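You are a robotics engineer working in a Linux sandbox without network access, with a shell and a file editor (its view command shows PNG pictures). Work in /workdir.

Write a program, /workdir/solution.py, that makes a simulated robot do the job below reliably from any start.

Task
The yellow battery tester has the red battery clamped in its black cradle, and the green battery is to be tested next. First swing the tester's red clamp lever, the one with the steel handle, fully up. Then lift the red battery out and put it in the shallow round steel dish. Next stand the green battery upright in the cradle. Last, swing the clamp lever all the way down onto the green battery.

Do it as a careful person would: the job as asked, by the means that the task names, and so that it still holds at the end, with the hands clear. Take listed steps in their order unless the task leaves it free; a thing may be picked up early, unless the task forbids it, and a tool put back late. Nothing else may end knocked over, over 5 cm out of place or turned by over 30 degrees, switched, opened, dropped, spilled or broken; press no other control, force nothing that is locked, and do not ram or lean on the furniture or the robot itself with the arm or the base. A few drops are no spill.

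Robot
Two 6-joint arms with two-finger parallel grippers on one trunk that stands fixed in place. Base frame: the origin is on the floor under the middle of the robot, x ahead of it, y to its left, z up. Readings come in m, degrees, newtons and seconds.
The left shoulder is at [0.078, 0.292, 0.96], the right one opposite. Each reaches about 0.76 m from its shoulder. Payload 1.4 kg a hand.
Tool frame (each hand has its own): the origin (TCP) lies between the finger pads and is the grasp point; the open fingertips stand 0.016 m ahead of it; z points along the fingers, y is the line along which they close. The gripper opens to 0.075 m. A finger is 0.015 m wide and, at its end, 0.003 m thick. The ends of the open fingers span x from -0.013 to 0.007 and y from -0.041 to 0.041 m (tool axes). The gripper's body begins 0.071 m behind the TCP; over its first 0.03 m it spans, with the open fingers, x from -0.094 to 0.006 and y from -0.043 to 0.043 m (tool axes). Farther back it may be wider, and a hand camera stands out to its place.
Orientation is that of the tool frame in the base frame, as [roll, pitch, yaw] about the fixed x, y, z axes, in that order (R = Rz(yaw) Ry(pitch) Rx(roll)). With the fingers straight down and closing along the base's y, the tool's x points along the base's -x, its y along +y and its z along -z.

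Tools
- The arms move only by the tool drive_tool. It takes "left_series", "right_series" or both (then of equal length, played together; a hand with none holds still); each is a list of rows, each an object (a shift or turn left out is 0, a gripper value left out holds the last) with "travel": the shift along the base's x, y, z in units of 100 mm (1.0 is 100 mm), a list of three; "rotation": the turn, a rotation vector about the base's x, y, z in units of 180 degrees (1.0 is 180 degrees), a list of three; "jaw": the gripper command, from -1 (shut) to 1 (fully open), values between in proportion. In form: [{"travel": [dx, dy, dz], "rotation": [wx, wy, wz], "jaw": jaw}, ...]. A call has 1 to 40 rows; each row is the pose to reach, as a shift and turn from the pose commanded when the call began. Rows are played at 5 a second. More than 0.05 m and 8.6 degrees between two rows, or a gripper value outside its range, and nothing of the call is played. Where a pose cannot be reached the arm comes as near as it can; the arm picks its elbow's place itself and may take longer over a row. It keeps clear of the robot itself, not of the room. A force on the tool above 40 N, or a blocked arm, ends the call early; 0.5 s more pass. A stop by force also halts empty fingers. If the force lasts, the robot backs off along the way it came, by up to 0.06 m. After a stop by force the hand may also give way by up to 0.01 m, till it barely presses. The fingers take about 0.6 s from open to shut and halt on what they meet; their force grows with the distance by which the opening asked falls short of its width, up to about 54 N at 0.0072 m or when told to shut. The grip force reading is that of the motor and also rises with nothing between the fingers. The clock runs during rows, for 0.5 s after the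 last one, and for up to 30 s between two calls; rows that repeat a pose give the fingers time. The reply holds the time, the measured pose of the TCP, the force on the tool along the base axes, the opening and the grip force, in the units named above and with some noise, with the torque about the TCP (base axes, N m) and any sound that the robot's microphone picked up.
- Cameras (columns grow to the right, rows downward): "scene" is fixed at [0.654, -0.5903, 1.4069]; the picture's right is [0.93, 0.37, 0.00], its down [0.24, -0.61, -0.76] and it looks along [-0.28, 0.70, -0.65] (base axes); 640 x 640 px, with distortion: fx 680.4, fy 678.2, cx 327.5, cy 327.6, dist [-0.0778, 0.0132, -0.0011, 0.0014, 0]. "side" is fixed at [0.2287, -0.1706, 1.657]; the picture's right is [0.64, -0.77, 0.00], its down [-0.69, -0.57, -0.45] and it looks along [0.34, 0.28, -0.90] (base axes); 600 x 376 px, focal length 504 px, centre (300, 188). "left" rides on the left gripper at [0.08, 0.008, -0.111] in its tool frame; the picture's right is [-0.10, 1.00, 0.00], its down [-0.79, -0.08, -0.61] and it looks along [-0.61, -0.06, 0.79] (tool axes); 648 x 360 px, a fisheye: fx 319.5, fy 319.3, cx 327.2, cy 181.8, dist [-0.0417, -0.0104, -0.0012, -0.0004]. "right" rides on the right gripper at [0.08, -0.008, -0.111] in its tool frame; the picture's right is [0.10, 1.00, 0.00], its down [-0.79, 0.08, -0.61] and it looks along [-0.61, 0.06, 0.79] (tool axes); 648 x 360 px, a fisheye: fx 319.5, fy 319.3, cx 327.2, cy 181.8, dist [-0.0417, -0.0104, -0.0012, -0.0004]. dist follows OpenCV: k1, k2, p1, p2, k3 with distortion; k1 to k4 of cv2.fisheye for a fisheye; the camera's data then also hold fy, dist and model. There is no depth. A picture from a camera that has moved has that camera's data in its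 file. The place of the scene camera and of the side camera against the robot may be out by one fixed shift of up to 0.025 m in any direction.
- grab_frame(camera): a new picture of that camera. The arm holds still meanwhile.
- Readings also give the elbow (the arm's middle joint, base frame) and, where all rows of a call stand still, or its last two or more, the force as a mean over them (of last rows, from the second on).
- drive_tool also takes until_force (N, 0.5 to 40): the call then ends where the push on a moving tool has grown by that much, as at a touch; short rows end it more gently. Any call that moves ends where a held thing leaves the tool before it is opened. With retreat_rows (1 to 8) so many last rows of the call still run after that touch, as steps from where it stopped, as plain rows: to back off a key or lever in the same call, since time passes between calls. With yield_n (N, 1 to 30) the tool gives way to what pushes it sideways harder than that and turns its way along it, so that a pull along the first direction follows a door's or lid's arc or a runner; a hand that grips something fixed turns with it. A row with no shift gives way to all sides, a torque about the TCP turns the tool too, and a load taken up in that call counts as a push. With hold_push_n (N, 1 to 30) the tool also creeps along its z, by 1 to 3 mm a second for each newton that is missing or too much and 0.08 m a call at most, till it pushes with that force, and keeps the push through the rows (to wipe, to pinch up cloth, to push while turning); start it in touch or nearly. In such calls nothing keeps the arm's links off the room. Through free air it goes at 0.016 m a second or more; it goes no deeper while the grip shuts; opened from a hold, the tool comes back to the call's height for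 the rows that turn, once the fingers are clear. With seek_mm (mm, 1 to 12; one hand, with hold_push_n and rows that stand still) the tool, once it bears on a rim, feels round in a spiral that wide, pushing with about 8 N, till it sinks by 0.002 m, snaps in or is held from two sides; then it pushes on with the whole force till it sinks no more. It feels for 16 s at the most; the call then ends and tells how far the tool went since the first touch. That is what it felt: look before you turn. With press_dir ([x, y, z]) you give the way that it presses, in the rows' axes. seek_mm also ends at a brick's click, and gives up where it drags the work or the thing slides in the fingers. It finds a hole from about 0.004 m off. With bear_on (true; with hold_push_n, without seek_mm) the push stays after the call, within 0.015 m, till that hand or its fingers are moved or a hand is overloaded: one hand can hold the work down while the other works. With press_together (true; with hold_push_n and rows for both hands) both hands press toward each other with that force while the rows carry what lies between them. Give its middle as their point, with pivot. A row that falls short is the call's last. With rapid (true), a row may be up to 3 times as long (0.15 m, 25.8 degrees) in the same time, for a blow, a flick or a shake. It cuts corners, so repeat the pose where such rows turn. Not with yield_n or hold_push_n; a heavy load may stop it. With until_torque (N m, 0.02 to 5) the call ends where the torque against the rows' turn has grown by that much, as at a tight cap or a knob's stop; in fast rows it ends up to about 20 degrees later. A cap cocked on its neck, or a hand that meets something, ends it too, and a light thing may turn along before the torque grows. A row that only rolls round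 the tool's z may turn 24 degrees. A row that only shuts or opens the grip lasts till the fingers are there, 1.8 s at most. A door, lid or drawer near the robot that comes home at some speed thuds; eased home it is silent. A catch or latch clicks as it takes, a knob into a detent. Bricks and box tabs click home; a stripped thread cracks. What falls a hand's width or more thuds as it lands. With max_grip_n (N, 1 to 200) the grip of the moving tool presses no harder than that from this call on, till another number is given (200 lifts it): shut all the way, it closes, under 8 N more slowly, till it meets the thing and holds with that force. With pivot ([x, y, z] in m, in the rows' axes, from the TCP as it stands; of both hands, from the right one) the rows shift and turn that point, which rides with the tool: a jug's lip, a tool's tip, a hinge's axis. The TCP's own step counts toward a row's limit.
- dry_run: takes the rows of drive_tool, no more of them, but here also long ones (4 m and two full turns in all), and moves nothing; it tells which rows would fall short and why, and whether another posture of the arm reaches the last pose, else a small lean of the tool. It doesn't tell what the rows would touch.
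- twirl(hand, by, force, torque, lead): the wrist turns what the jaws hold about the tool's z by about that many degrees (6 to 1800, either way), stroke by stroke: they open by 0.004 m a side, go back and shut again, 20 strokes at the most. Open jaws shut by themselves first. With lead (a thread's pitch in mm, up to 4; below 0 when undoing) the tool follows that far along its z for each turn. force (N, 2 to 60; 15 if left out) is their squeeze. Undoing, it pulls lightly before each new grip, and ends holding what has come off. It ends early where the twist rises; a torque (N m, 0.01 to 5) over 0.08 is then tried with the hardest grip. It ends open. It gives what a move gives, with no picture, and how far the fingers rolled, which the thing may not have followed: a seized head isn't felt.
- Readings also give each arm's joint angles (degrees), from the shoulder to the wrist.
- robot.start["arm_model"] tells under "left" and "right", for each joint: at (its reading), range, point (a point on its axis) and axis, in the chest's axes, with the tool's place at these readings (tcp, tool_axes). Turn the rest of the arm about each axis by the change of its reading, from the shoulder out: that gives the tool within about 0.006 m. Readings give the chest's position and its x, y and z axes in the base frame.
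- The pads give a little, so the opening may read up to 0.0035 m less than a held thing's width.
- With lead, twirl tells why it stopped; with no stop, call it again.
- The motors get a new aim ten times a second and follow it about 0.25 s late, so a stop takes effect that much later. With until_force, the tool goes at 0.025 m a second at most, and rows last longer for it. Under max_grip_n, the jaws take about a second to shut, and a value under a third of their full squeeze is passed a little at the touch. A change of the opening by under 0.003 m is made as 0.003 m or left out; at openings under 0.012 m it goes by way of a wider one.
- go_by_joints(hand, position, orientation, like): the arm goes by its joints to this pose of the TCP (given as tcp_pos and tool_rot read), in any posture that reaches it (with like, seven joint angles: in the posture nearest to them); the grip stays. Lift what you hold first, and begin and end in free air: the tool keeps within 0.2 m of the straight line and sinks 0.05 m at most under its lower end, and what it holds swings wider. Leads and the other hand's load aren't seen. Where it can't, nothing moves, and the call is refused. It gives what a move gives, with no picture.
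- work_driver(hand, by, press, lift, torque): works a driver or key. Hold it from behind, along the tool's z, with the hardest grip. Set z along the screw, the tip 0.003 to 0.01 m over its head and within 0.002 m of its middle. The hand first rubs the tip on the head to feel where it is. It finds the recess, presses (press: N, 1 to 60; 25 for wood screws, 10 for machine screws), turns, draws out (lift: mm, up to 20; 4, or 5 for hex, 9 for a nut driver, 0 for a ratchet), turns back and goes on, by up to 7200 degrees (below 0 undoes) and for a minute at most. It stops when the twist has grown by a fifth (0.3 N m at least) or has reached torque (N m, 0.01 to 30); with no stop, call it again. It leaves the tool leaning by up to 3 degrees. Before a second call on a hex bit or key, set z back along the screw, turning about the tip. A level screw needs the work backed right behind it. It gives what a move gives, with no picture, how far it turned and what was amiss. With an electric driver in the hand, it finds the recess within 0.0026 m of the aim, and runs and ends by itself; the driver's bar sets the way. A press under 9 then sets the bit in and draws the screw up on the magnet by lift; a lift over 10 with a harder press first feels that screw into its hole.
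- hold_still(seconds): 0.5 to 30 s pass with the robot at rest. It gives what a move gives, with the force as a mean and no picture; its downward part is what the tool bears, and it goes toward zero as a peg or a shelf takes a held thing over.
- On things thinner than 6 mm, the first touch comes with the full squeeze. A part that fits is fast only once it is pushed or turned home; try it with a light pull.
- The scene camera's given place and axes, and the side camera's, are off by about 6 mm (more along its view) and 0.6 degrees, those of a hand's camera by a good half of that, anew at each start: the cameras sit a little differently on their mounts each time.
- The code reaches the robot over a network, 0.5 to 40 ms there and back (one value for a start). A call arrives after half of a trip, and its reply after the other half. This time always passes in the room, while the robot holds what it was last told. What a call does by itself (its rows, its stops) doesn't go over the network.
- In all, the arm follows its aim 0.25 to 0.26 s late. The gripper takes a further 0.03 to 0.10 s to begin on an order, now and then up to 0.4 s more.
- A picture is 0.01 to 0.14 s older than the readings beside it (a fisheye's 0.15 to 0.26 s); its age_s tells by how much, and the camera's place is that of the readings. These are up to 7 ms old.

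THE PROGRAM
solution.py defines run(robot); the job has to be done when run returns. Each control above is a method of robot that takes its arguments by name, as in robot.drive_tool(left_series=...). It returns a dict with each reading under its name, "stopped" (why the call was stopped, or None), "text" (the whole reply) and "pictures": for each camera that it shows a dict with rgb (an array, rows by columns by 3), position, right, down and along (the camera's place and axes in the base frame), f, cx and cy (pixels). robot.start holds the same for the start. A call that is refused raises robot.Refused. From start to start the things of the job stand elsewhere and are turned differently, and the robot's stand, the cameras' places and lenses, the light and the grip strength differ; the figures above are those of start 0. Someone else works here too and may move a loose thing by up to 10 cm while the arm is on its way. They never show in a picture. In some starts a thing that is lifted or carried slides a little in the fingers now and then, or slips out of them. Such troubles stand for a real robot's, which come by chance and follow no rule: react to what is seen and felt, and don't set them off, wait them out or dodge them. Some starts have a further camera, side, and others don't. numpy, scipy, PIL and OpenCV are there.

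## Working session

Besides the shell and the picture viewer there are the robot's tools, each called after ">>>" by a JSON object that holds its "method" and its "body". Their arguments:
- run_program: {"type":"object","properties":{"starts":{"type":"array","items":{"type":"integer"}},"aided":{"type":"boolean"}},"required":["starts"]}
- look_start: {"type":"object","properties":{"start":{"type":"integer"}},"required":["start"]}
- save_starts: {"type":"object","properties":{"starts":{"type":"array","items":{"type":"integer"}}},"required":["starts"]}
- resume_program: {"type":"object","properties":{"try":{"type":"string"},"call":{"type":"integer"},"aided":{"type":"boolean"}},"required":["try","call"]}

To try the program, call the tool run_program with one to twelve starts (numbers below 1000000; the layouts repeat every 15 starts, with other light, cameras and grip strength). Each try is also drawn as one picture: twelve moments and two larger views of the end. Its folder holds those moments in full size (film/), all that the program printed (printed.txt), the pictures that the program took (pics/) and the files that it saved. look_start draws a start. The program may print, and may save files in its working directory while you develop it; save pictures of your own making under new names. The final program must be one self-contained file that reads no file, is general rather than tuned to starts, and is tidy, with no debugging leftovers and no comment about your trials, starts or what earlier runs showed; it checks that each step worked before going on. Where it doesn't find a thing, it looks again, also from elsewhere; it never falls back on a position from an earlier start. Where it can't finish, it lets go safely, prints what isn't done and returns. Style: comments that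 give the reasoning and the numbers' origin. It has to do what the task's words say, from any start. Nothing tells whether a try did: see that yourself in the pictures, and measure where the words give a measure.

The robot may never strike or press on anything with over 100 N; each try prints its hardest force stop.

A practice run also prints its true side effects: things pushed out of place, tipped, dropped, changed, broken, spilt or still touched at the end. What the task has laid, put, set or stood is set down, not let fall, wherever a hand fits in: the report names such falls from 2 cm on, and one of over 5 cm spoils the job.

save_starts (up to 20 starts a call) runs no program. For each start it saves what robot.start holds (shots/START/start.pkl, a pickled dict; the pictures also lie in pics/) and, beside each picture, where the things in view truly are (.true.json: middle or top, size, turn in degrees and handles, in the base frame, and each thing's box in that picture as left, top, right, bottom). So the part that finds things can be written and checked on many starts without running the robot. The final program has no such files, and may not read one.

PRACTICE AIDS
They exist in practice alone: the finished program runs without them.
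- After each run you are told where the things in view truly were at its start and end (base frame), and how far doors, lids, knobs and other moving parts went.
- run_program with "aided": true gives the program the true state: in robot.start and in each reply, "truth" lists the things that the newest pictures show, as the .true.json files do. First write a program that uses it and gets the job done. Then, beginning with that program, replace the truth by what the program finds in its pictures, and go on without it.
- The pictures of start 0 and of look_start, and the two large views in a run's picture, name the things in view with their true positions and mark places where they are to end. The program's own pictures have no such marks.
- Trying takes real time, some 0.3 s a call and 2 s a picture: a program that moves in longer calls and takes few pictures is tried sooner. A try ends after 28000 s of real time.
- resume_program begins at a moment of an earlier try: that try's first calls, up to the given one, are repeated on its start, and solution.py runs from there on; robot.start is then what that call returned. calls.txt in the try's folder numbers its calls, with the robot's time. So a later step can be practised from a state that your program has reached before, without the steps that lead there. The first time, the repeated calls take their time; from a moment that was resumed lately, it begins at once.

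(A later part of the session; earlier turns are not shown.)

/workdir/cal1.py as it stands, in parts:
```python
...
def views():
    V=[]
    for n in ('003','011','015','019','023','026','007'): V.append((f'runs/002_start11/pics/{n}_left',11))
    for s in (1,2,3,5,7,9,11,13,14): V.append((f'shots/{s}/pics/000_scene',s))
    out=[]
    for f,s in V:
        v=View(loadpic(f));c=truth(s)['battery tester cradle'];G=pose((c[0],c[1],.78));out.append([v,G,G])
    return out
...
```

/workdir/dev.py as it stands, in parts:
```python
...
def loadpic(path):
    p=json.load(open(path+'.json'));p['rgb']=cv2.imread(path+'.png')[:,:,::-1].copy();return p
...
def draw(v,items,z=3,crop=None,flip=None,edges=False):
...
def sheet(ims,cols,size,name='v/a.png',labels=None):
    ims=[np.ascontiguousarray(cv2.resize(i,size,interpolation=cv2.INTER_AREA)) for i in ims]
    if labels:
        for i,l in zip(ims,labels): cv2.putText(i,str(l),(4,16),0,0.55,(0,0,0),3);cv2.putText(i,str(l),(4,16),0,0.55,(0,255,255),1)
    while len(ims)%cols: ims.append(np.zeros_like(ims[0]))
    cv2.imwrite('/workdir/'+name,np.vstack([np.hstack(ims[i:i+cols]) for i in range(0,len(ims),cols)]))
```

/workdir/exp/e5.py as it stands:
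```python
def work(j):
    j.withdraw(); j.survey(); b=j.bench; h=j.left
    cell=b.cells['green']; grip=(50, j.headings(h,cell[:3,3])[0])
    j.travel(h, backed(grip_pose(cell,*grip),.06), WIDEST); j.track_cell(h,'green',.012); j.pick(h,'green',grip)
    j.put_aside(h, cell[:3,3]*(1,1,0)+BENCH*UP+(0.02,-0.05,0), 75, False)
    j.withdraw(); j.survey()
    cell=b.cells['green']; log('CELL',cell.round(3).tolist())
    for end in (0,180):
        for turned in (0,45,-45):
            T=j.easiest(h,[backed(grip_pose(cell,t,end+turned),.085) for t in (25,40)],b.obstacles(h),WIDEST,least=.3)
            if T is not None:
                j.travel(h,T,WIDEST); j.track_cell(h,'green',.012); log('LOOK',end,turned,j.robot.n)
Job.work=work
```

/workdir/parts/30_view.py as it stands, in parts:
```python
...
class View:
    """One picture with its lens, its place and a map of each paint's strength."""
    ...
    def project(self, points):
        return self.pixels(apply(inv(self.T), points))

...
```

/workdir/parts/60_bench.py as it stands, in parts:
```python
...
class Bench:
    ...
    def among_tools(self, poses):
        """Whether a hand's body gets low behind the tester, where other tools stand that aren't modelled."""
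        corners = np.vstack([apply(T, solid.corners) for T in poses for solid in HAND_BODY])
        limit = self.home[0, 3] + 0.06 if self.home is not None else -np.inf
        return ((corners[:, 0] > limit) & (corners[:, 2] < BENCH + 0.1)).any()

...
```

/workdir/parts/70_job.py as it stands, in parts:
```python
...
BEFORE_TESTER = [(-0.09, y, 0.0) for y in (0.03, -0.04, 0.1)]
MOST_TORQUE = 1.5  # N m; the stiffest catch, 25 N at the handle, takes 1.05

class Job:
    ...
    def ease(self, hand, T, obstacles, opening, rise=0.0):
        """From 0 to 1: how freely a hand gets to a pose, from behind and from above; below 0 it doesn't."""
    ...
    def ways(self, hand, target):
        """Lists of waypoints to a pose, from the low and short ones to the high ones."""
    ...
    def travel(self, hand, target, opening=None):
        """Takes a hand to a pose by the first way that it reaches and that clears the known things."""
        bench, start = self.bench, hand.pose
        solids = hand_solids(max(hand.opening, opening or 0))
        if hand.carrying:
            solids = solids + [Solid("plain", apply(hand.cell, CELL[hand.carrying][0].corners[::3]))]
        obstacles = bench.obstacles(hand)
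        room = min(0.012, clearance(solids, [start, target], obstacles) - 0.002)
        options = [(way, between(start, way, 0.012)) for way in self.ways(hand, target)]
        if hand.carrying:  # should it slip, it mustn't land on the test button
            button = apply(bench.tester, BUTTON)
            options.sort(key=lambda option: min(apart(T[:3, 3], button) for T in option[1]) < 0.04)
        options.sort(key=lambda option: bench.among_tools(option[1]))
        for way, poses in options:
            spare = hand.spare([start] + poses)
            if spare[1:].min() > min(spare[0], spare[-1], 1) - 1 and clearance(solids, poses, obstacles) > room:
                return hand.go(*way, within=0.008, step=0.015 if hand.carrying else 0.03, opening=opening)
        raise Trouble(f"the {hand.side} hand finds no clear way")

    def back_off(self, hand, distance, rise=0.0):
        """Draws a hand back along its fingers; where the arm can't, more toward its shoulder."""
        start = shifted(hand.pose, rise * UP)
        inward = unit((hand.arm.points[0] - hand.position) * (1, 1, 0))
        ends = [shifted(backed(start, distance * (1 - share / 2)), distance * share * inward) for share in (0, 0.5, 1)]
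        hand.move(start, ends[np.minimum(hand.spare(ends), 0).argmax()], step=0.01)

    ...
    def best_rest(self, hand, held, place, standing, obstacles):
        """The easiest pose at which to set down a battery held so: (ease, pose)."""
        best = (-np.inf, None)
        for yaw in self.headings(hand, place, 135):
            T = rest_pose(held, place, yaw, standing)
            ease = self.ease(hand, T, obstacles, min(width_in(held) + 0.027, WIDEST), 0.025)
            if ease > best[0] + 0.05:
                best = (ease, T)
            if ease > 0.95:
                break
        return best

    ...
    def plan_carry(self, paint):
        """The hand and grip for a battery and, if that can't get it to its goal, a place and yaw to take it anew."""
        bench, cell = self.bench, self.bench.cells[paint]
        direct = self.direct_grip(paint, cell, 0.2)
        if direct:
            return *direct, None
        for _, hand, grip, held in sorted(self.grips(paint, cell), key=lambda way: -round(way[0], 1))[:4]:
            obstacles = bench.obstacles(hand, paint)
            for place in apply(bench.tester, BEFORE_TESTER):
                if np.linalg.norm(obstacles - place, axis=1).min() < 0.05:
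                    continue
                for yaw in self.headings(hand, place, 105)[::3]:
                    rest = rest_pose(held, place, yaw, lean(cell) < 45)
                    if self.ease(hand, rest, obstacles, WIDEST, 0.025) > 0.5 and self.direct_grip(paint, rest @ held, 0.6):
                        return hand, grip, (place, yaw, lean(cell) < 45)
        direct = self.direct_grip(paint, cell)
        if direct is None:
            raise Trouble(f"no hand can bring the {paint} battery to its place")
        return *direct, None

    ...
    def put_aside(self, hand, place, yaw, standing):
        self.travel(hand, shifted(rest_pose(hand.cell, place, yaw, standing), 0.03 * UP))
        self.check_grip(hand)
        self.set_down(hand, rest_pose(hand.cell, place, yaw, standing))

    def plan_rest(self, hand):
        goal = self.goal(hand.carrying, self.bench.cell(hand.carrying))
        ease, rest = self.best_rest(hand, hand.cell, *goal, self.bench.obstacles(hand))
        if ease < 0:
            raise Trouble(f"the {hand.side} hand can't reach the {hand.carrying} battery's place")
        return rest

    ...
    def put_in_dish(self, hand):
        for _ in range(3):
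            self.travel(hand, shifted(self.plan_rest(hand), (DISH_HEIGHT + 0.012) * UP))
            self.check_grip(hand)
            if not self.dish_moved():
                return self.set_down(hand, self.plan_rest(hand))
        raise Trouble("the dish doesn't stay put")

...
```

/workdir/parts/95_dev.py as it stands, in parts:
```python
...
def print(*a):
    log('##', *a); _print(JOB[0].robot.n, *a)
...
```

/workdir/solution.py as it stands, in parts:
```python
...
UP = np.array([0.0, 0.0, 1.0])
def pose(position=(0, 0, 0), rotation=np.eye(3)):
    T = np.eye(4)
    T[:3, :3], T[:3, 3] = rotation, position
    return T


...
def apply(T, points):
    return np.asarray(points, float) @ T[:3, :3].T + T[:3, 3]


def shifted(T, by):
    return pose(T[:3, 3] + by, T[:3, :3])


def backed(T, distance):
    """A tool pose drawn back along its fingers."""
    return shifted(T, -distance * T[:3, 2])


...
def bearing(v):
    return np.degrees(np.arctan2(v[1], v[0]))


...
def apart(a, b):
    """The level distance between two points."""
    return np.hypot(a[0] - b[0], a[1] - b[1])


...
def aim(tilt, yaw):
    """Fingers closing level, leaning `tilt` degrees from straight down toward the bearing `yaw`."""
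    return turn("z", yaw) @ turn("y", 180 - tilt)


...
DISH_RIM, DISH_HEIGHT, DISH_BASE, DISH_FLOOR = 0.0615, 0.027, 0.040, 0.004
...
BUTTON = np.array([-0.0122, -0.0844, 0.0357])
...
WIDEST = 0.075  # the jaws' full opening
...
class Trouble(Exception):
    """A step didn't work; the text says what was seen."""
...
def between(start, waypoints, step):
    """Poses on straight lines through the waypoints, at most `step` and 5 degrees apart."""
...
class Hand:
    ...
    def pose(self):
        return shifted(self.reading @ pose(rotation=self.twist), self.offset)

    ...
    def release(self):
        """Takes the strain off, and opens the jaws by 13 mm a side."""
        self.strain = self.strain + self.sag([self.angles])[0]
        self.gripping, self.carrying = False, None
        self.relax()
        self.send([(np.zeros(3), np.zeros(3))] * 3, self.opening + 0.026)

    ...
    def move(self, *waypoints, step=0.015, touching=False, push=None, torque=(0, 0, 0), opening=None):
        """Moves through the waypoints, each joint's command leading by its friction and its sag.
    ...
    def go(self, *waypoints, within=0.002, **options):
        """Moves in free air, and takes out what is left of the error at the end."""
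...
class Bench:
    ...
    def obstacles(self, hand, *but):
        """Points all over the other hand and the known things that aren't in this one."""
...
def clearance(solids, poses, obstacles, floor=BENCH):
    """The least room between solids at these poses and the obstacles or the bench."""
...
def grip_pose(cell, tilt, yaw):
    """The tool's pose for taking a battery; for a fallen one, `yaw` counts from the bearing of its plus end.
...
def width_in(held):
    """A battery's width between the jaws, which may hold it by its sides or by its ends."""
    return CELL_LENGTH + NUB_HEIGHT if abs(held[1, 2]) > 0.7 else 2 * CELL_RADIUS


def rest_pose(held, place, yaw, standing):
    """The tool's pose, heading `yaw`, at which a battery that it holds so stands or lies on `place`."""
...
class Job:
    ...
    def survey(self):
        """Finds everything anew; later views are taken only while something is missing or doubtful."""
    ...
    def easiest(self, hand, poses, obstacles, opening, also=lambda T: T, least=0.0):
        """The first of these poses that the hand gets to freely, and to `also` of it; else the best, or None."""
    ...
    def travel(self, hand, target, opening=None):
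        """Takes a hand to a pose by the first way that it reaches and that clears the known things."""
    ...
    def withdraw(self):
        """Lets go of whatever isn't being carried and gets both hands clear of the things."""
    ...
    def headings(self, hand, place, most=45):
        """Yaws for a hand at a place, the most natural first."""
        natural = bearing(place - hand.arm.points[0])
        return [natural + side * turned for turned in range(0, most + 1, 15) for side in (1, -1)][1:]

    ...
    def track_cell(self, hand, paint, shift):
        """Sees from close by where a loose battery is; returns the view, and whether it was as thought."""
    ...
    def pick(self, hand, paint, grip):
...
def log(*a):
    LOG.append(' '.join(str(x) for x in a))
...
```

```bash
cd /workdir; mkdir -p old/v5; cp parts/* old/v5/; python - <<'P'
import re
p='parts/70_job.py';s=open(p).read()
old=s[s.index("        room = min(0.012, clearance(solids, [start, target], obstacles) - 0.002)"):s.index("    def back_off")]
new='''        enough = min(0.012, clearance(solids, [start, target], obstacles) - 0.002)
        options = [(way, between(start, way, 0.012)) for way in self.ways(hand, target)]
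        if hand.carrying:  # should it slip, it mustn't land on the test button
            button = apply(bench.tester, BUTTON)
            options.sort(key=lambda option: min(apart(T[:3, 3], button) for T in option[1]) < 0.04)
        options.sort(key=lambda option: bench.among_tools(option[1]))
        best = (min(enough, 0.005), None)
        for way, poses in options:
            spare = hand.spare([start] + poses)
            if best[0] <= enough and spare[1:].min() > min(spare[0], spare[-1], 1) - 1:
                best = max(best, (clearance(solids, poses, obstacles), way), key=lambda option: option[0])
        if best[1] is None:
            raise Trouble(f"the {hand.side} hand finds no clear way")
        hand.go(*best[1], within=0.008, step=0.015 if hand.carrying else 0.03, opening=opening)

'''
s=s.replace(old,new)
s=s.replace('''            spare = hand.spare([start] + poses)
            if best[0] <= enough and spare[1:].min() > min(spare[0], spare[-1], 1) - 1:
                best = max(best, (clearance(solids, poses, obstacles), way), key=lambda option: option[0])
''','''            spare = hand.spare([start] + poses)
            if spare[1:].min() > min(spare[0], spare[-1], 1) - 1:
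                best = max(best, (clearance(solids, poses, obstacles), way), key=lambda option: option[0])
            if best[0] > enough:
                break
''')
s=s.replace("min(width_in(held) + 0.027, WIDEST), 0.025)","min(width_in(held) + 0.027, WIDEST), HOVER)")
s=s.replace("self.ease(hand, rest, obstacles, WIDEST, 0.025) > 0.5","self.ease(hand, rest, obstacles, WIDEST, HOVER) > 0.5")
s=s.replace("shifted(rest_pose(hand.cell, place, yaw, standing), 0.03 * UP)","shifted(rest_pose(hand.cell, place, yaw, standing), HOVER * UP)")
s=s.replace("shifted(self.plan_rest(hand), (DISH_HEIGHT + 0.012) * UP)","shifted(self.plan_rest(hand), HOVER * UP)")
s=s.replace("MOST_TORQUE = 1.5","HOVER = DISH_HEIGHT + 0.008  # how high over its place a battery arrives\nMOST_TORQUE = 1.5")
open(p,'w').write(s)
P
cat parts/[0-9]*.py exp/e5.py > solution.py; python -c "import solution"; timeout 550 python t_plan.py - 1
```

```text
0 0  T [0.6  0.07] G [0.   0.09] D [ 0.51 -0.18] l50/-22 l45/-13 [52/35 y-54] S-77(0,0)/72>15 H78>49 P78>84 P78>100 P48>71 P42>36 H42>7 S-82(0,0)/65>1 minspare 1  [] 0 Done. 8s
1 0  T [0.5  0.14] G [-0.14  0.15] D [ 0.37 -0.18] l45/10 l45/43 [52/35 y-54] S-82(0,0)/65>15 H78>73 P78>100 P24>48 P54>25 H48>7 S-87(0,0)/65>1 minspare 1  [] 0 Done. 5s
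2 0  T [ 0.55 -0.04] G [0.   0.12] D [ 0.46 -0.26] r54/13 l45/-24 [52/35 y-54] S-77(0,0)/60>15 H78>44 P78>73 P78>100 P48>71 P48>42 H48>14 H60>7 S-87(0,0)/65>1 minspare 1  [] 0 Done. 6s
3 0  T [0.55 0.01] G [0.   0.12] D [ 0.46 -0.21] l50/0 l50/-19 [52/35 y-54] S-77(0,0)/60>15 H78>55 P78>90 P78>100 P42>65 P36>25 H48>7 S-87(0,0)/65>1 minspare 1  [] 0 Done. 5s
4 0  T [0.5  0.15] G [-0.03  0.15] D [ 0.31 -0.01] l45/11 l45/0 [45/49 y-55] S-82(0,0)/60>15 H78>73 P78>100 P17>42 H30>7 S-87(0,0)/65>1 minspare 1  [] 0 Done. 5s
5 0  T [0.55 0.1 ] G [-0.08  0.09] D [ 0.38 -0.17] l45/-6 r50/49 [52/35 y-54] S-82(0,0)/72>15 H78>61 P78>100 P30>53 P48>25 H48>7 S-87(0,0)/65>1 minspare -0  [] 0 Done. 6s
6 0  T [0.45 0.12] G [-0.07 -0.01] D [ 0.29 -0.15] l45/-10 l45/-31 [52/35 y-54] S-87(0,0)/65>15 H78>78 P72>100 P12>36 H36>7 S-87(0,0)/65>1 minspare 1  [] 0 Done. 4s
7 0  T [0.5  0.04] G [-0.04  0.2 ] D [ 0.37 -0.07] l50/0 l50/-9 [38/64 y-54] S-87(0,0)/65>15 H78>61 P78>100 P30>53 P48>25 H48>7 S-87(0,0)/65>1 minspare 2  [] 0 Done. 5s
8 0  T [0.5  0.09] G [-0.07  0.07] D [ 0.35 -0.19] l45/-10 l45/-20 [52/35 y-54] S-87(0,0)/65>15 H78>67 P78>100 P24>48 P54>25 H48>7 S-87(0,0)/65>1 minspare 1  [] 0 Done. 4s
9 0  T [0.55 0.16] G [0.   0.12] D [ 0.46 -0.06] l50/0 l50/-2 [52/35 y-54] S-77(0,0)/60>15 H78>67 P78>100 P30>53 P48>25 H48>7 S-82(0,0)/65>1 minspare 2  [] 0 Done. 5s
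10 0  T [0.5  0.18] G [-0.03  0.15] D [ 0.29 -0.09] l50/0 l50/3 [52/35 y-54] S-77(0,0)/60>15 H78>73 P78>100 P17>42 H30>7 S-87(0,0)/65>1 minspare 2  [] 0 Done. 5s
11 0  T [0.5  0.06] G [0.   0.12] D [ 0.41 -0.16] l50/1 r50/47 [52/35 y-54] S-87(0,0)/60>15 H78>67 P78>100 P30>53 P48>25 H48>7 S-87(0,0)/65>1 minspare 1  [] 0 Done. 6s
12 0  T [0.5 0.1] G [-0.03  0.15] D [ 0.41 -0.26] l50/-9 l45/-7 [52/35 y-54] S-87(0,0)/60>15 H78>67 P78>100 P24>48 P54>25 H48>7 S-87(0,0)/65>1 minspare 1  [] 0 Done. 5s
13 0  T [0.6  0.11] G [0.   0.12] D [ 0.51 -0.11] l45/10 l45/-7 H78>1 [45/59 y-58] S-77(-7,9)/65>15 H78>55 P78>90 P78>100 P42>65 P36>25 H48>7 S-82(0,0)/65>1 minspare 1  [] 0 Done. 6s
14 0  T [0.6  0.06] G [0.   0.12] D [ 0.51 -0.16] l45/-8 l45/-12 H78>1 [45/59 y-58] S-77(-7,9)/65>15 H78>49 P78>84 P78>100 P48>71 P42>36 H42>7 S-87(0,0)/78>1 minspare 1  [] 0 Done. 6s
```

>>> {"method": "run_program", "body": {"starts": [4,9], "aided": true}}

```text
start 4: the program ran to its end; ended at 31 s after 14 calls; force stops 0; side effects: test cell is still touched; picture: runs/023_start4/film.png
truly, at the start (base frame, m): battery tester contact arm middle [0.509, 0.154, 0.884], turned to 1.2 degrees (shut 0.0, open 100.0); torch battery middle [0.499, 0.154, 0.837], turned -90.0 degrees; steel parts dish middle [0.313, -0.014, 0.793], turned 157.0 degrees; torch battery middle [0.466, 0.301, 0.81], turned -177.0 degrees; battery tester cradle top [0.5, 0.154, 0.807], turned -90.0 degrees; dry ball bearing middle [0.55, -0.127, 0.787], turned -90.0 degrees; bearing packer lever middle [0.648, -0.332, 0.876], turned to -0.0 degrees (shut 0.0, open 14.0); bearing packer lid middle [0.646, -0.232, 0.827], turned to -0.0 degrees (shut 0.0, open 100.0); sanding block middle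 [0.54, -0.53, 0.797], turned -90.0 degrees; bearing packer middle [0.67, -0.277, 0.809], turned -90.0 degrees; battery tester test button middle [0.487, 0.07, 0.811], slid to -0.0 (shut 0.0, open 0.005); battery tester middle [0.521, 0.11, 0.826], turned -90.0 degrees; polishing pad middle [0.65, -0.53, 0.794]; new spark plug middle [0.61, 0.318, 0.829], turned -90.0 degrees; combination spanner middle [0.51, 0.475, 0.783], turned -90.0 degrees; old spark plug middle [0.61, 0.408, 0.829], turned -90.0 degrees
truly, at the end (base frame, m): battery tester contact arm middle [0.509, 0.154, 0.884], turned to 1.2 degrees (shut 0.0, open 100.0); torch battery middle [0.499, 0.154, 0.837], turned -90.0 degrees; steel parts dish middle [0.313, -0.014, 0.793], turned 157.0 degrees; torch battery middle [0.464, 0.299, 0.833], turned -177.0 degrees; battery tester cradle top [0.5, 0.154, 0.807], turned -90.0 degrees; new spark plug middle [0.61, 0.318, 0.829], turned -90.0 degrees; cylinder head middle [0.61, 0.363, 0.799], turned -90.0 degrees; old spark plug middle [0.61, 0.408, 0.829], turned -90.0 degrees; combination spanner middle [0.51, 0.475, 0.783], turned -90.0 degrees; battery tester middle [0.521, 0.11, 0.826], turned -90.0 degrees; battery tester test button middle [0.487, 0.07, 0.811], slid to -0.0 (shut 0.0, open 0.005); socket middle [0.63, 0.51, 0.797], turned -90.0 degrees; sanding block middle [0.54, -0.53, 0.797], turned -90.0 degrees; socket holder middle [0.82, 0.51, 0.788], turned -90.0 degrees; brake disc middle [0.88, 0.29, 0.786], turned -90.0 degrees; dry ball bearing middle [0.55, -0.127, 0.787], turned -90.0 degrees
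truly, parts that move: battery tester contact arm turns from 0 (shut) to 100 (open) degrees: 1.2 at the start, 1.2 to 1.2 on the way, 1.2 at the end; bearing packer lever turns from 0 (shut) to 14 (open) degrees: -0 at the start, -0 to -0 on the way, -0 at the end; bearing packer lid turns from 0 (shut) to 100 (open) degrees: -0 at the start, -0 to -0 on the way, -0 at the end; battery tester test button slides from 0 (shut) to 5 (open) mm: -0 at the start, -0 to -0 on the way, -0 at the end
Traceback (most recent call last):
  File "solution.py", line 1825, in run
    job.__init__(robot); job.work()
                         ~~~~~~~~^^
  File "solution.py", line 1834, in work
    j.put_aside(h, cell[:3,3]*(1,1,0)+BENCH*UP+(0.02,-0.05,0), 75, False)
    ~~~~~~~~~~~^^^^^^^^^^^^^^^^^^^^^^^^^^^^^^^^^^^^^^^^^^^^^^^^^^^^^^^^^^
  File "solution.py", line 1772, in g
    r = f(self, *a, **k)
  File "solution.py", line 1637, in put_aside
    self.travel(hand, shifted(rest_pose(hand.cell, place, yaw, standing), HOVER * UP))
    ~~~~~~~~~~~^^^^^^^^^^^^^^^^^^^^^^^^^^^^^^^^^^^^^^^^^^^^^^^^^^^^^^^^^^^^^^^^^^^^^^^
  File "solution.py", line 1222, in travel
    raise Trouble(f"the {hand.side} hand finds no clear way")
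<run_path>.Trouble: the left hand finds no clear way

start 9: the program ran to its end; ended at 33 s after 14 calls; force stops 0; side effects: test cell is still touched; picture: runs/023_start9/film.png
truly, at the start (base frame, m): battery tester contact arm middle [0.559, 0.161, 0.884], turned to 1.2 degrees (shut 0.0, open 100.0); torch battery middle [0.549, 0.161, 0.837], turned -90.0 degrees; steel parts dish middle [0.46, -0.06, 0.793], turned -90.0 degrees; torch battery middle [0.55, 0.28, 0.81], turned -90.0 degrees; battery tester cradle top [0.549, 0.161, 0.807], turned -90.0 degrees; sanding block middle [0.59, -0.48, 0.797], turned -90.0 degrees; dry ball bearing middle [0.6, -0.12, 0.787], turned -90.0 degrees; bearing packer lever middle [0.698, -0.325, 0.876], turned to -0.0 degrees (shut 0.0, open 14.0); bearing packer lid middle [0.696, -0.225, 0.827], turned to -0.0 degrees (shut 0.0, open 100.0); bearing packer middle [0.72, -0.27, 0.809], turned -90.0 degrees; polishing pad middle [0.7, -0.48, 0.794]; battery tester test button middle [0.537, 0.077, 0.811], slid to -0.0 (shut 0.0, open 0.005); battery tester middle [0.57, 0.117, 0.826], turned -90.0 degrees; scouring pad middle [0.65, -0.59, 0.795]
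truly, at the end (base frame, m): battery tester contact arm middle [0.559, 0.161, 0.884], turned to 1.2 degrees (shut 0.0, open 100.0); torch battery middle [0.549, 0.161, 0.837], turned -90.0 degrees; steel parts dish middle [0.46, -0.06, 0.793], turned -90.0 degrees; torch battery middle [0.55, 0.279, 0.834], turned -91.0 degrees; battery tester cradle top [0.549, 0.161, 0.807], turned -90.0 degrees; new spark plug middle [0.66, 0.325, 0.829], turned -90.0 degrees; cylinder head middle [0.66, 0.37, 0.799], turned -90.0 degrees; battery tester middle [0.57, 0.117, 0.826], turned -90.0 degrees; old spark plug middle [0.66, 0.415, 0.829], turned -90.0 degrees; battery tester test button middle [0.537, 0.077, 0.811], slid to -0.0 (shut 0.0, open 0.005); combination spanner middle [0.56, 0.482, 0.783], turned -90.0 degrees; socket middle [0.68, 0.56, 0.797], turned -90.0 degrees; brake disc middle [0.93, 0.34, 0.786], turned -90.0 degrees; dry ball bearing middle [0.6, -0.12, 0.787], turned -90.0 degrees; sanding block middle [0.59, -0.48, 0.797], turned -90.0 degrees; socket holder middle [0.87, 0.56, 0.788], turned -90.0 degrees
truly, parts that move: battery tester contact arm turns from 0 (shut) to 100 (open) degrees: 1.2 at the start, 1.2 to 1.2 on the way, 1.2 at the end; bearing packer lever turns from 0 (shut) to 14 (open) degrees: -0 at the start, -0 to -0 on the way, -0 at the end; bearing packer lid turns from 0 (shut) to 100 (open) degrees: -0 at the start, -0 to -0 on the way, -0 at the end; battery tester test button slides from 0 (shut) to 5 (open) mm: -0 at the start, -0 to -0 on the way, -0 at the end
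Traceback (most recent call last):
  File "solution.py", line 1825, in run
    job.__init__(robot); job.work()
                         ~~~~~~~~^^
  File "solution.py", line 1834, in work
    j.put_aside(h, cell[:3,3]*(1,1,0)+BENCH*UP+(0.02,-0.05,0), 75, False)
    ~~~~~~~~~~~^^^^^^^^^^^^^^^^^^^^^^^^^^^^^^^^^^^^^^^^^^^^^^^^^^^^^^^^^^
  File "solution.py", line 1772, in g
    r = f(self, *a, **k)
  File "solution.py", line 1637, in put_aside
    self.travel(hand, shifted(rest_pose(hand.cell, place, yaw, standing), HOVER * UP))
    ~~~~~~~~~~~^^^^^^^^^^^^^^^^^^^^^^^^^^^^^^^^^^^^^^^^^^^^^^^^^^^^^^^^^^^^^^^^^^^^^^^
  File "solution.py", line 1223, in travel
    hand.go(*best[1], within=0.008, step=0.015 if hand.carrying else 0.03, opening=opening)
    ~~~~~~~^^^^^^^^^^^^^^^^^^^^^^^^^^^^^^^^^^^^^^^^^^^^^^^^^^^^^^^^^^^^^^^^^^^^^^^^^^^^^^^^
  File "solution.py", line 837, in go
    self.move(*waypoints, **options)
    ~~~~~~~~~^^^^^^^^^^^^^^^^^^^^^^^
  File "solution.py", line 1772, in g
    r = f(self, *a, **k)
  File "solution.py", line 808, in move
    raise Trouble(f"the {self.side} arm can't reach there")
<run_path>.Trouble: the left arm can't reach there
```

```bash
cd /workdir; cat > exp/e5.py <<'P'
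def work(j):
    j.withdraw(); j.survey(); b=j.bench; h=j.left
    cell=b.cells['green']; grip=(50, j.headings(h,cell[:3,3])[0])
    j.travel(h, backed(grip_pose(cell,*grip),.06), WIDEST); j.track_cell(h,'green',.012); j.pick(h,'green',grip)
    T=h.pose; R=aim(5,bearing(T[:3,2]))
    h.go(pose(T[:3,3]+(-.03,0.0,-.02),R),step=.008,within=.004)
    h.release(); h.move(shifted(h.pose,.05*UP))
    j.withdraw(); j.survey()
    cell=b.cells['green']; log('CELL',cell.round(3).tolist())
    for end in (0,180):
        for turned in (0,30,-30,60,-60):
            T=j.easiest(h,[backed(grip_pose(cell,t,end+turned),.085) for t in (25,40,10)],b.obstacles(h),WIDEST,least=.1)
            if T is not None:
                j.travel(h,T,WIDEST); j.track_cell(h,'green',.012); log('LOOK',end,turned,j.robot.n)
Job.work=work
P
cat parts/[0-9]*.py exp/e5.py > solution.py; python -c "import solution"
```

```text
(no output)
```

>>> {"method": "run_program", "body": {"starts": [4,9], "aided": true}}

```text
start 4: the program ran to its end; ended at 97 s after 35 calls; force stops 0; side effects: test cell tipped; picture: runs/024_start4/film.png
truly, at the start (base frame, m): battery tester contact arm middle [0.509, 0.154, 0.884], turned to 1.2 degrees (shut 0.0, open 100.0); torch battery middle [0.499, 0.154, 0.837], turned -90.0 degrees; steel parts dish middle [0.313, -0.014, 0.793], turned 157.0 degrees; torch battery middle [0.466, 0.301, 0.81], turned -177.0 degrees; battery tester cradle top [0.5, 0.154, 0.807], turned -90.0 degrees; dry ball bearing middle [0.55, -0.127, 0.787], turned -90.0 degrees; bearing packer lever middle [0.648, -0.332, 0.876], turned to -0.0 degrees (shut 0.0, open 14.0); bearing packer lid middle [0.646, -0.232, 0.827], turned to -0.0 degrees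 (shut 0.0, open 100.0); sanding block middle [0.54, -0.53, 0.797], turned -90.0 degrees; bearing packer middle [0.67, -0.277, 0.809], turned -90.0 degrees; battery tester test button middle [0.487, 0.07, 0.811], slid to -0.0 (shut 0.0, open 0.005); battery tester middle [0.521, 0.11, 0.826], turned -90.0 degrees; polishing pad middle [0.65, -0.53, 0.794]; new spark plug middle [0.61, 0.318, 0.829], turned -90.0 degrees; combination spanner middle [0.51, 0.475, 0.783], turned -90.0 degrees; old spark plug middle [0.61, 0.408, 0.829], turned -90.0 degrees
truly, at the end (base frame, m): battery tester contact arm middle [0.509, 0.154, 0.884], turned to 1.2 degrees (shut 0.0, open 100.0); torch battery middle [0.499, 0.154, 0.837], turned -90.0 degrees; steel parts dish middle [0.313, -0.014, 0.793], turned 157.0 degrees; torch battery middle [0.449, 0.315, 0.796], turned 98.0 degrees; battery tester cradle top [0.5, 0.154, 0.807], turned -90.0 degrees; new spark plug middle [0.61, 0.318, 0.829], turned -90.0 degrees; cylinder head middle [0.61, 0.363, 0.799], turned -90.0 degrees; old spark plug middle [0.61, 0.408, 0.829], turned -90.0 degrees; combination spanner middle [0.51, 0.475, 0.783], turned -90.0 degrees; battery tester middle [0.521, 0.11, 0.826], turned -90.0 degrees; battery tester test button middle [0.487, 0.07, 0.811], slid to -0.0 (shut 0.0, open 0.005); socket middle [0.63, 0.51, 0.797], turned -90.0 degrees; sanding block middle [0.54, -0.53, 0.797], turned -90.0 degrees; socket holder middle [0.82, 0.51, 0.788], turned -90.0 degrees; bearing packer lever middle [0.648, -0.332, 0.876], turned to -0.0 degrees (shut 0.0, open 14.0); brake disc middle [0.88, 0.29, 0.786], turned -90.0 degrees
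truly, parts that move: battery tester contact arm turns from 0 (shut) to 100 (open) degrees: 1.2 at the start, 1.2 to 1.2 on the way, 1.2 at the end; bearing packer lever turns from 0 (shut) to 14 (open) degrees: -0 at the start, -0 to -0 on the way, -0 at the end; bearing packer lid turns from 0 (shut) to 100 (open) degrees: -0 at the start, -0 to -0 on the way, -0 at the end; battery tester test button slides from 0 (shut) to 5 (open) mm: -0 at the start, -0 to -0 on the way, -0 at the end

start 9: the program ran to its end; ended at 97 s after 32 calls; force stops 0; side effects: test cell tipped; picture: runs/024_start9/film.png
truly, at the start (base frame, m): battery tester contact arm middle [0.559, 0.161, 0.884], turned to 1.2 degrees (shut 0.0, open 100.0); torch battery middle [0.549, 0.161, 0.837], turned -90.0 degrees; steel parts dish middle [0.46, -0.06, 0.793], turned -90.0 degrees; torch battery middle [0.55, 0.28, 0.81], turned -90.0 degrees; battery tester cradle top [0.549, 0.161, 0.807], turned -90.0 degrees; sanding block middle [0.59, -0.48, 0.797], turned -90.0 degrees; dry ball bearing middle [0.6, -0.12, 0.787], turned -90.0 degrees; bearing packer lever middle [0.698, -0.325, 0.876], turned to -0.0 degrees (shut 0.0, open 14.0); bearing packer lid middle [0.696, -0.225, 0.827], turned to -0.0 degrees (shut 0.0, open 100.0); bearing packer middle [0.72, -0.27, 0.809], turned -90.0 degrees; polishing pad middle [0.7, -0.48, 0.794]; battery tester test button middle [0.537, 0.077, 0.811], slid to -0.0 (shut 0.0, open 0.005); battery tester middle [0.57, 0.117, 0.826], turned -90.0 degrees; scouring pad middle [0.65, -0.59, 0.795]
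truly, at the end (base frame, m): battery tester contact arm middle [0.559, 0.161, 0.884], turned to 1.2 degrees (shut 0.0, open 100.0); torch battery middle [0.549, 0.161, 0.837], turned -90.0 degrees; steel parts dish middle [0.46, -0.06, 0.793], turned -90.0 degrees; torch battery middle [0.528, 0.288, 0.796], turned -85.0 degrees; battery tester cradle top [0.549, 0.161, 0.807], turned -90.0 degrees; new spark plug middle [0.66, 0.325, 0.829], turned -90.0 degrees; cylinder head middle [0.66, 0.37, 0.799], turned -90.0 degrees; old spark plug middle [0.66, 0.415, 0.829], turned -90.0 degrees; combination spanner middle [0.56, 0.482, 0.783], turned -90.0 degrees; battery tester middle [0.57, 0.117, 0.826], turned -90.0 degrees; battery tester test button middle [0.537, 0.077, 0.811], slid to -0.0 (shut 0.0, open 0.005); socket middle [0.68, 0.56, 0.797], turned -90.0 degrees; sanding block middle [0.59, -0.48, 0.797], turned -90.0 degrees; brake disc middle [0.93, 0.34, 0.786], turned -90.0 degrees; socket holder middle [0.87, 0.56, 0.788], turned -90.0 degrees
truly, parts that move: battery tester contact arm turns from 0 (shut) to 100 (open) degrees: 1.2 at the start, 1.2 to 1.2 on the way, 1.2 at the end; bearing packer lever turns from 0 (shut) to 14 (open) degrees: -0 at the start, -0 to -0 on the way, -0 at the end; bearing packer lid turns from 0 (shut) to 100 (open) degrees: -0 at the start, -0 to -0 on the way, -0 at the end; battery tester test button slides from 0 (shut) to 5 (open) mm: -0 at the start, -0 to -0 on the way, -0 at the end
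```

```bash
cd /workdir; for r in 024_start4 024_start9; do grep -E "CELL|LOOK|SURVEY|find_cells" runs/$r/log.txt | cut -c1-260; ls runs/$r/pics | tr '\n' ' '; done; python - <<'P'
from dev import *
ims=[];lab=[]
for r in ('024_start4','024_start9'):
    V=pickle.load(open(f'runs/{r}/views.pkl','rb'))
    looks=[int(l.split()[-1]) for l in open(f'runs/{r}/log.txt') if l.startswith('LOOK')]
    for n in looks:
        e=[v for v in V if v[0]==n and v[3]=='green'][0]
        f=glob.glob(f'runs/{r}/pics/{n:03d}_left.png')
        if not f: print('no',n);continue
        v=View(loadpic(f[0][:-4]),'left');v.T=e[2]
        c=v.project(e[4][:3,3][None])[0]
        ims.append(draw(v,[],4,(c[0]-70,c[1]-70,c[0]+70,c[1]+70)));lab.append(f'{r[4:]} {n}')
sheet(ims,5,(300,300),labels=lab)
P
```

```text
     find_cells scene green [(array([-35.3, 150.4,  26.4]), np.float64(1.0), np.float64(0.9))]
SURVEY 4 tester [502.5 149.4 780. ] -0.0 lev 1.0 {'red': (array([-0.3, -0.3, 56. ]), 0), 'green': (array([-33.5, 146.5,  29.2]), 0)} dish [-184.9 -171.     0. ] cpu 3
     find_cells scene green [(array([-52.9, 164.1,  13.4]), np.float64(-0.04), np.float64(0.69))]
     find_cells side green [(array([-51.7, 161.6,  14. ]), np.float64(0.04), np.float64(0.91))]
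SURVEY 22 tester [502.4 149.4 780. ] -0.0 lev 0.9 {'red': (array([-0.3, -0.3, 56. ]), 0), 'green': (array([-51.8, 160.4,  17.4]), 88)} dish [-184.9 -171.     0. ] cpu 8
CELL [[-0.036, 0.111, 0.993, 0.451], [-0.002, -0.994, 0.111, 0.31], [0.999, 0.002, 0.036, 0.797], [0.0, 0.0, 0.0, 1.0]]
LOOK 0 0 24
LOOK 0 30 26
LOOK 0 -30 28
LOOK 0 60 30
LOOK 0 -60 33
LOOK 180 60 35
000_left.json 000_left.png 000_right.json 000_right.png 000_scene.json 000_scene.png 000_side.json 000_side.png 004_scene.json 004_scene.png 005_side.json 005_side.png 008_left.json 008_left.png 010_left.json 010_left.png 012_left.json 012_left.png 018_left.json 018_left.png 026_scene.json 026_scene.png 027_side.json 027_side.png 030_left.json 030_left.png 032_left.json 032_left.png 035_left.json 035_left.png 038_left.json 038_left.png 042_left.json 042_left.png 045_left.json 045_left.png      find_cells scene green [(array([  1.5, 117.1,  30.2]), np.float64(1.0), np.float64(0.94))]
SURVEY 4 tester [536.6 155.2 780. ] 0.2 lev 1.0 {'red': (array([-0.1, -0.4, 55.9]), 0), 'green': (array([  0.7, 118.3,  29.2]), 0)} dish [ -87.7 -224.4    0. ] cpu 3
     find_cells scene green [(array([-22.9, 127.5,  15. ]), np.float64(0.05), np.float64(0.8))]
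SURVEY 21 tester [536.6 155.2 780. ] 0.2 lev 0.9 {'red': (array([-0.1, -0.4, 55.9]), 0), 'green': (array([-20.7, 124.3,  17.8]), 87)} dish [ -87.7 -224.4    0. ] cpu 7
CELL [[-0.051, 0.032, 0.998, 0.515], [-0.001, -0.999, 0.032, 0.279], [0.999, 0.001, 0.051, 0.798], [0.0, 0.0, 0.0, 1.0]]
LOOK 0 0 23
LOOK 0 30 25
LOOK 0 -30 27
LOOK 0 60 29
LOOK 0 -60 32
000_left.json 000_left.png 000_right.json 000_right.png 000_scene.json 000_scene.png 000_side.json 000_side.png 005_scene.json 005_scene.png 006_side.json 006_side.png 009_left.json 009_left.png 011_left.json 011_left.png 013_left.json 013_left.png 018_left.json 018_left.png 027_scene.json 027_scene.png 030_left.json 030_left.png 032_left.json 032_left.png 035_left.json 035_left.png 038_left.json 038_left.png 042_left.json 042_left.png no 24
no 26
no 28
no 33
no 23
no 25
no 27
no 29
```

View /workdir/v/a.png

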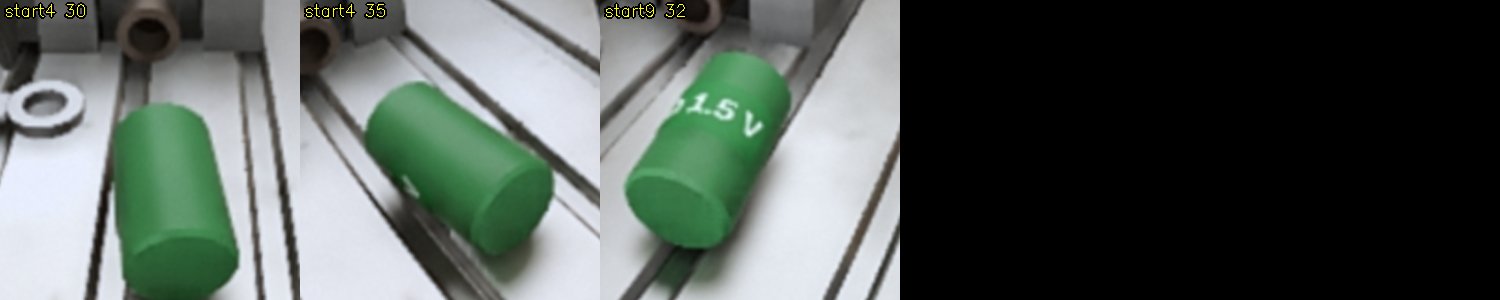

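```bash
cd /workdir; python - <<'P'
from dev import *
ims=[];lab=[]
for r in ('024_start4','024_start9'):
    V=pickle.load(open(f'runs/{r}/views.pkl','rb'))
    es=[v for v in V if v[3]=='green' and v[1]=='left']
    fs=sorted(glob.glob(f'runs/{r}/pics/0*_left.png'))[1:]
    ns=sorted({v[0] for v in V if v[1]=='left'})
    print(ns,[f[-12:-9] for f in fs])
    for n,f in zip(ns,fs):
        e=[v for v in es if v[0]==n]
        if not e: continue
        e=e[0]
        v=View(loadpic(f[:-4]),'left');v.T=e[2]
        c=v.project(e[4][:3,3][None])[0]
        ims.append(draw(v,[],4,(c[0]-70,c[1]-70,c[0]+70,c[1]+70)));lab.append(f'{r[4:]} {n}')
sheet(ims,5,(300,300),labels=lab)
P
```

```text
[6, 8, 10, 15, 24, 26, 28, 30, 33, 35] ['008', '010', '012', '018', '030', '032', '035', '038', '042', '045']
[6, 8, 10, 14, 23, 25, 27, 29, 32] ['009', '011', '013', '018', '030', '032', '035', '038', '042']
```

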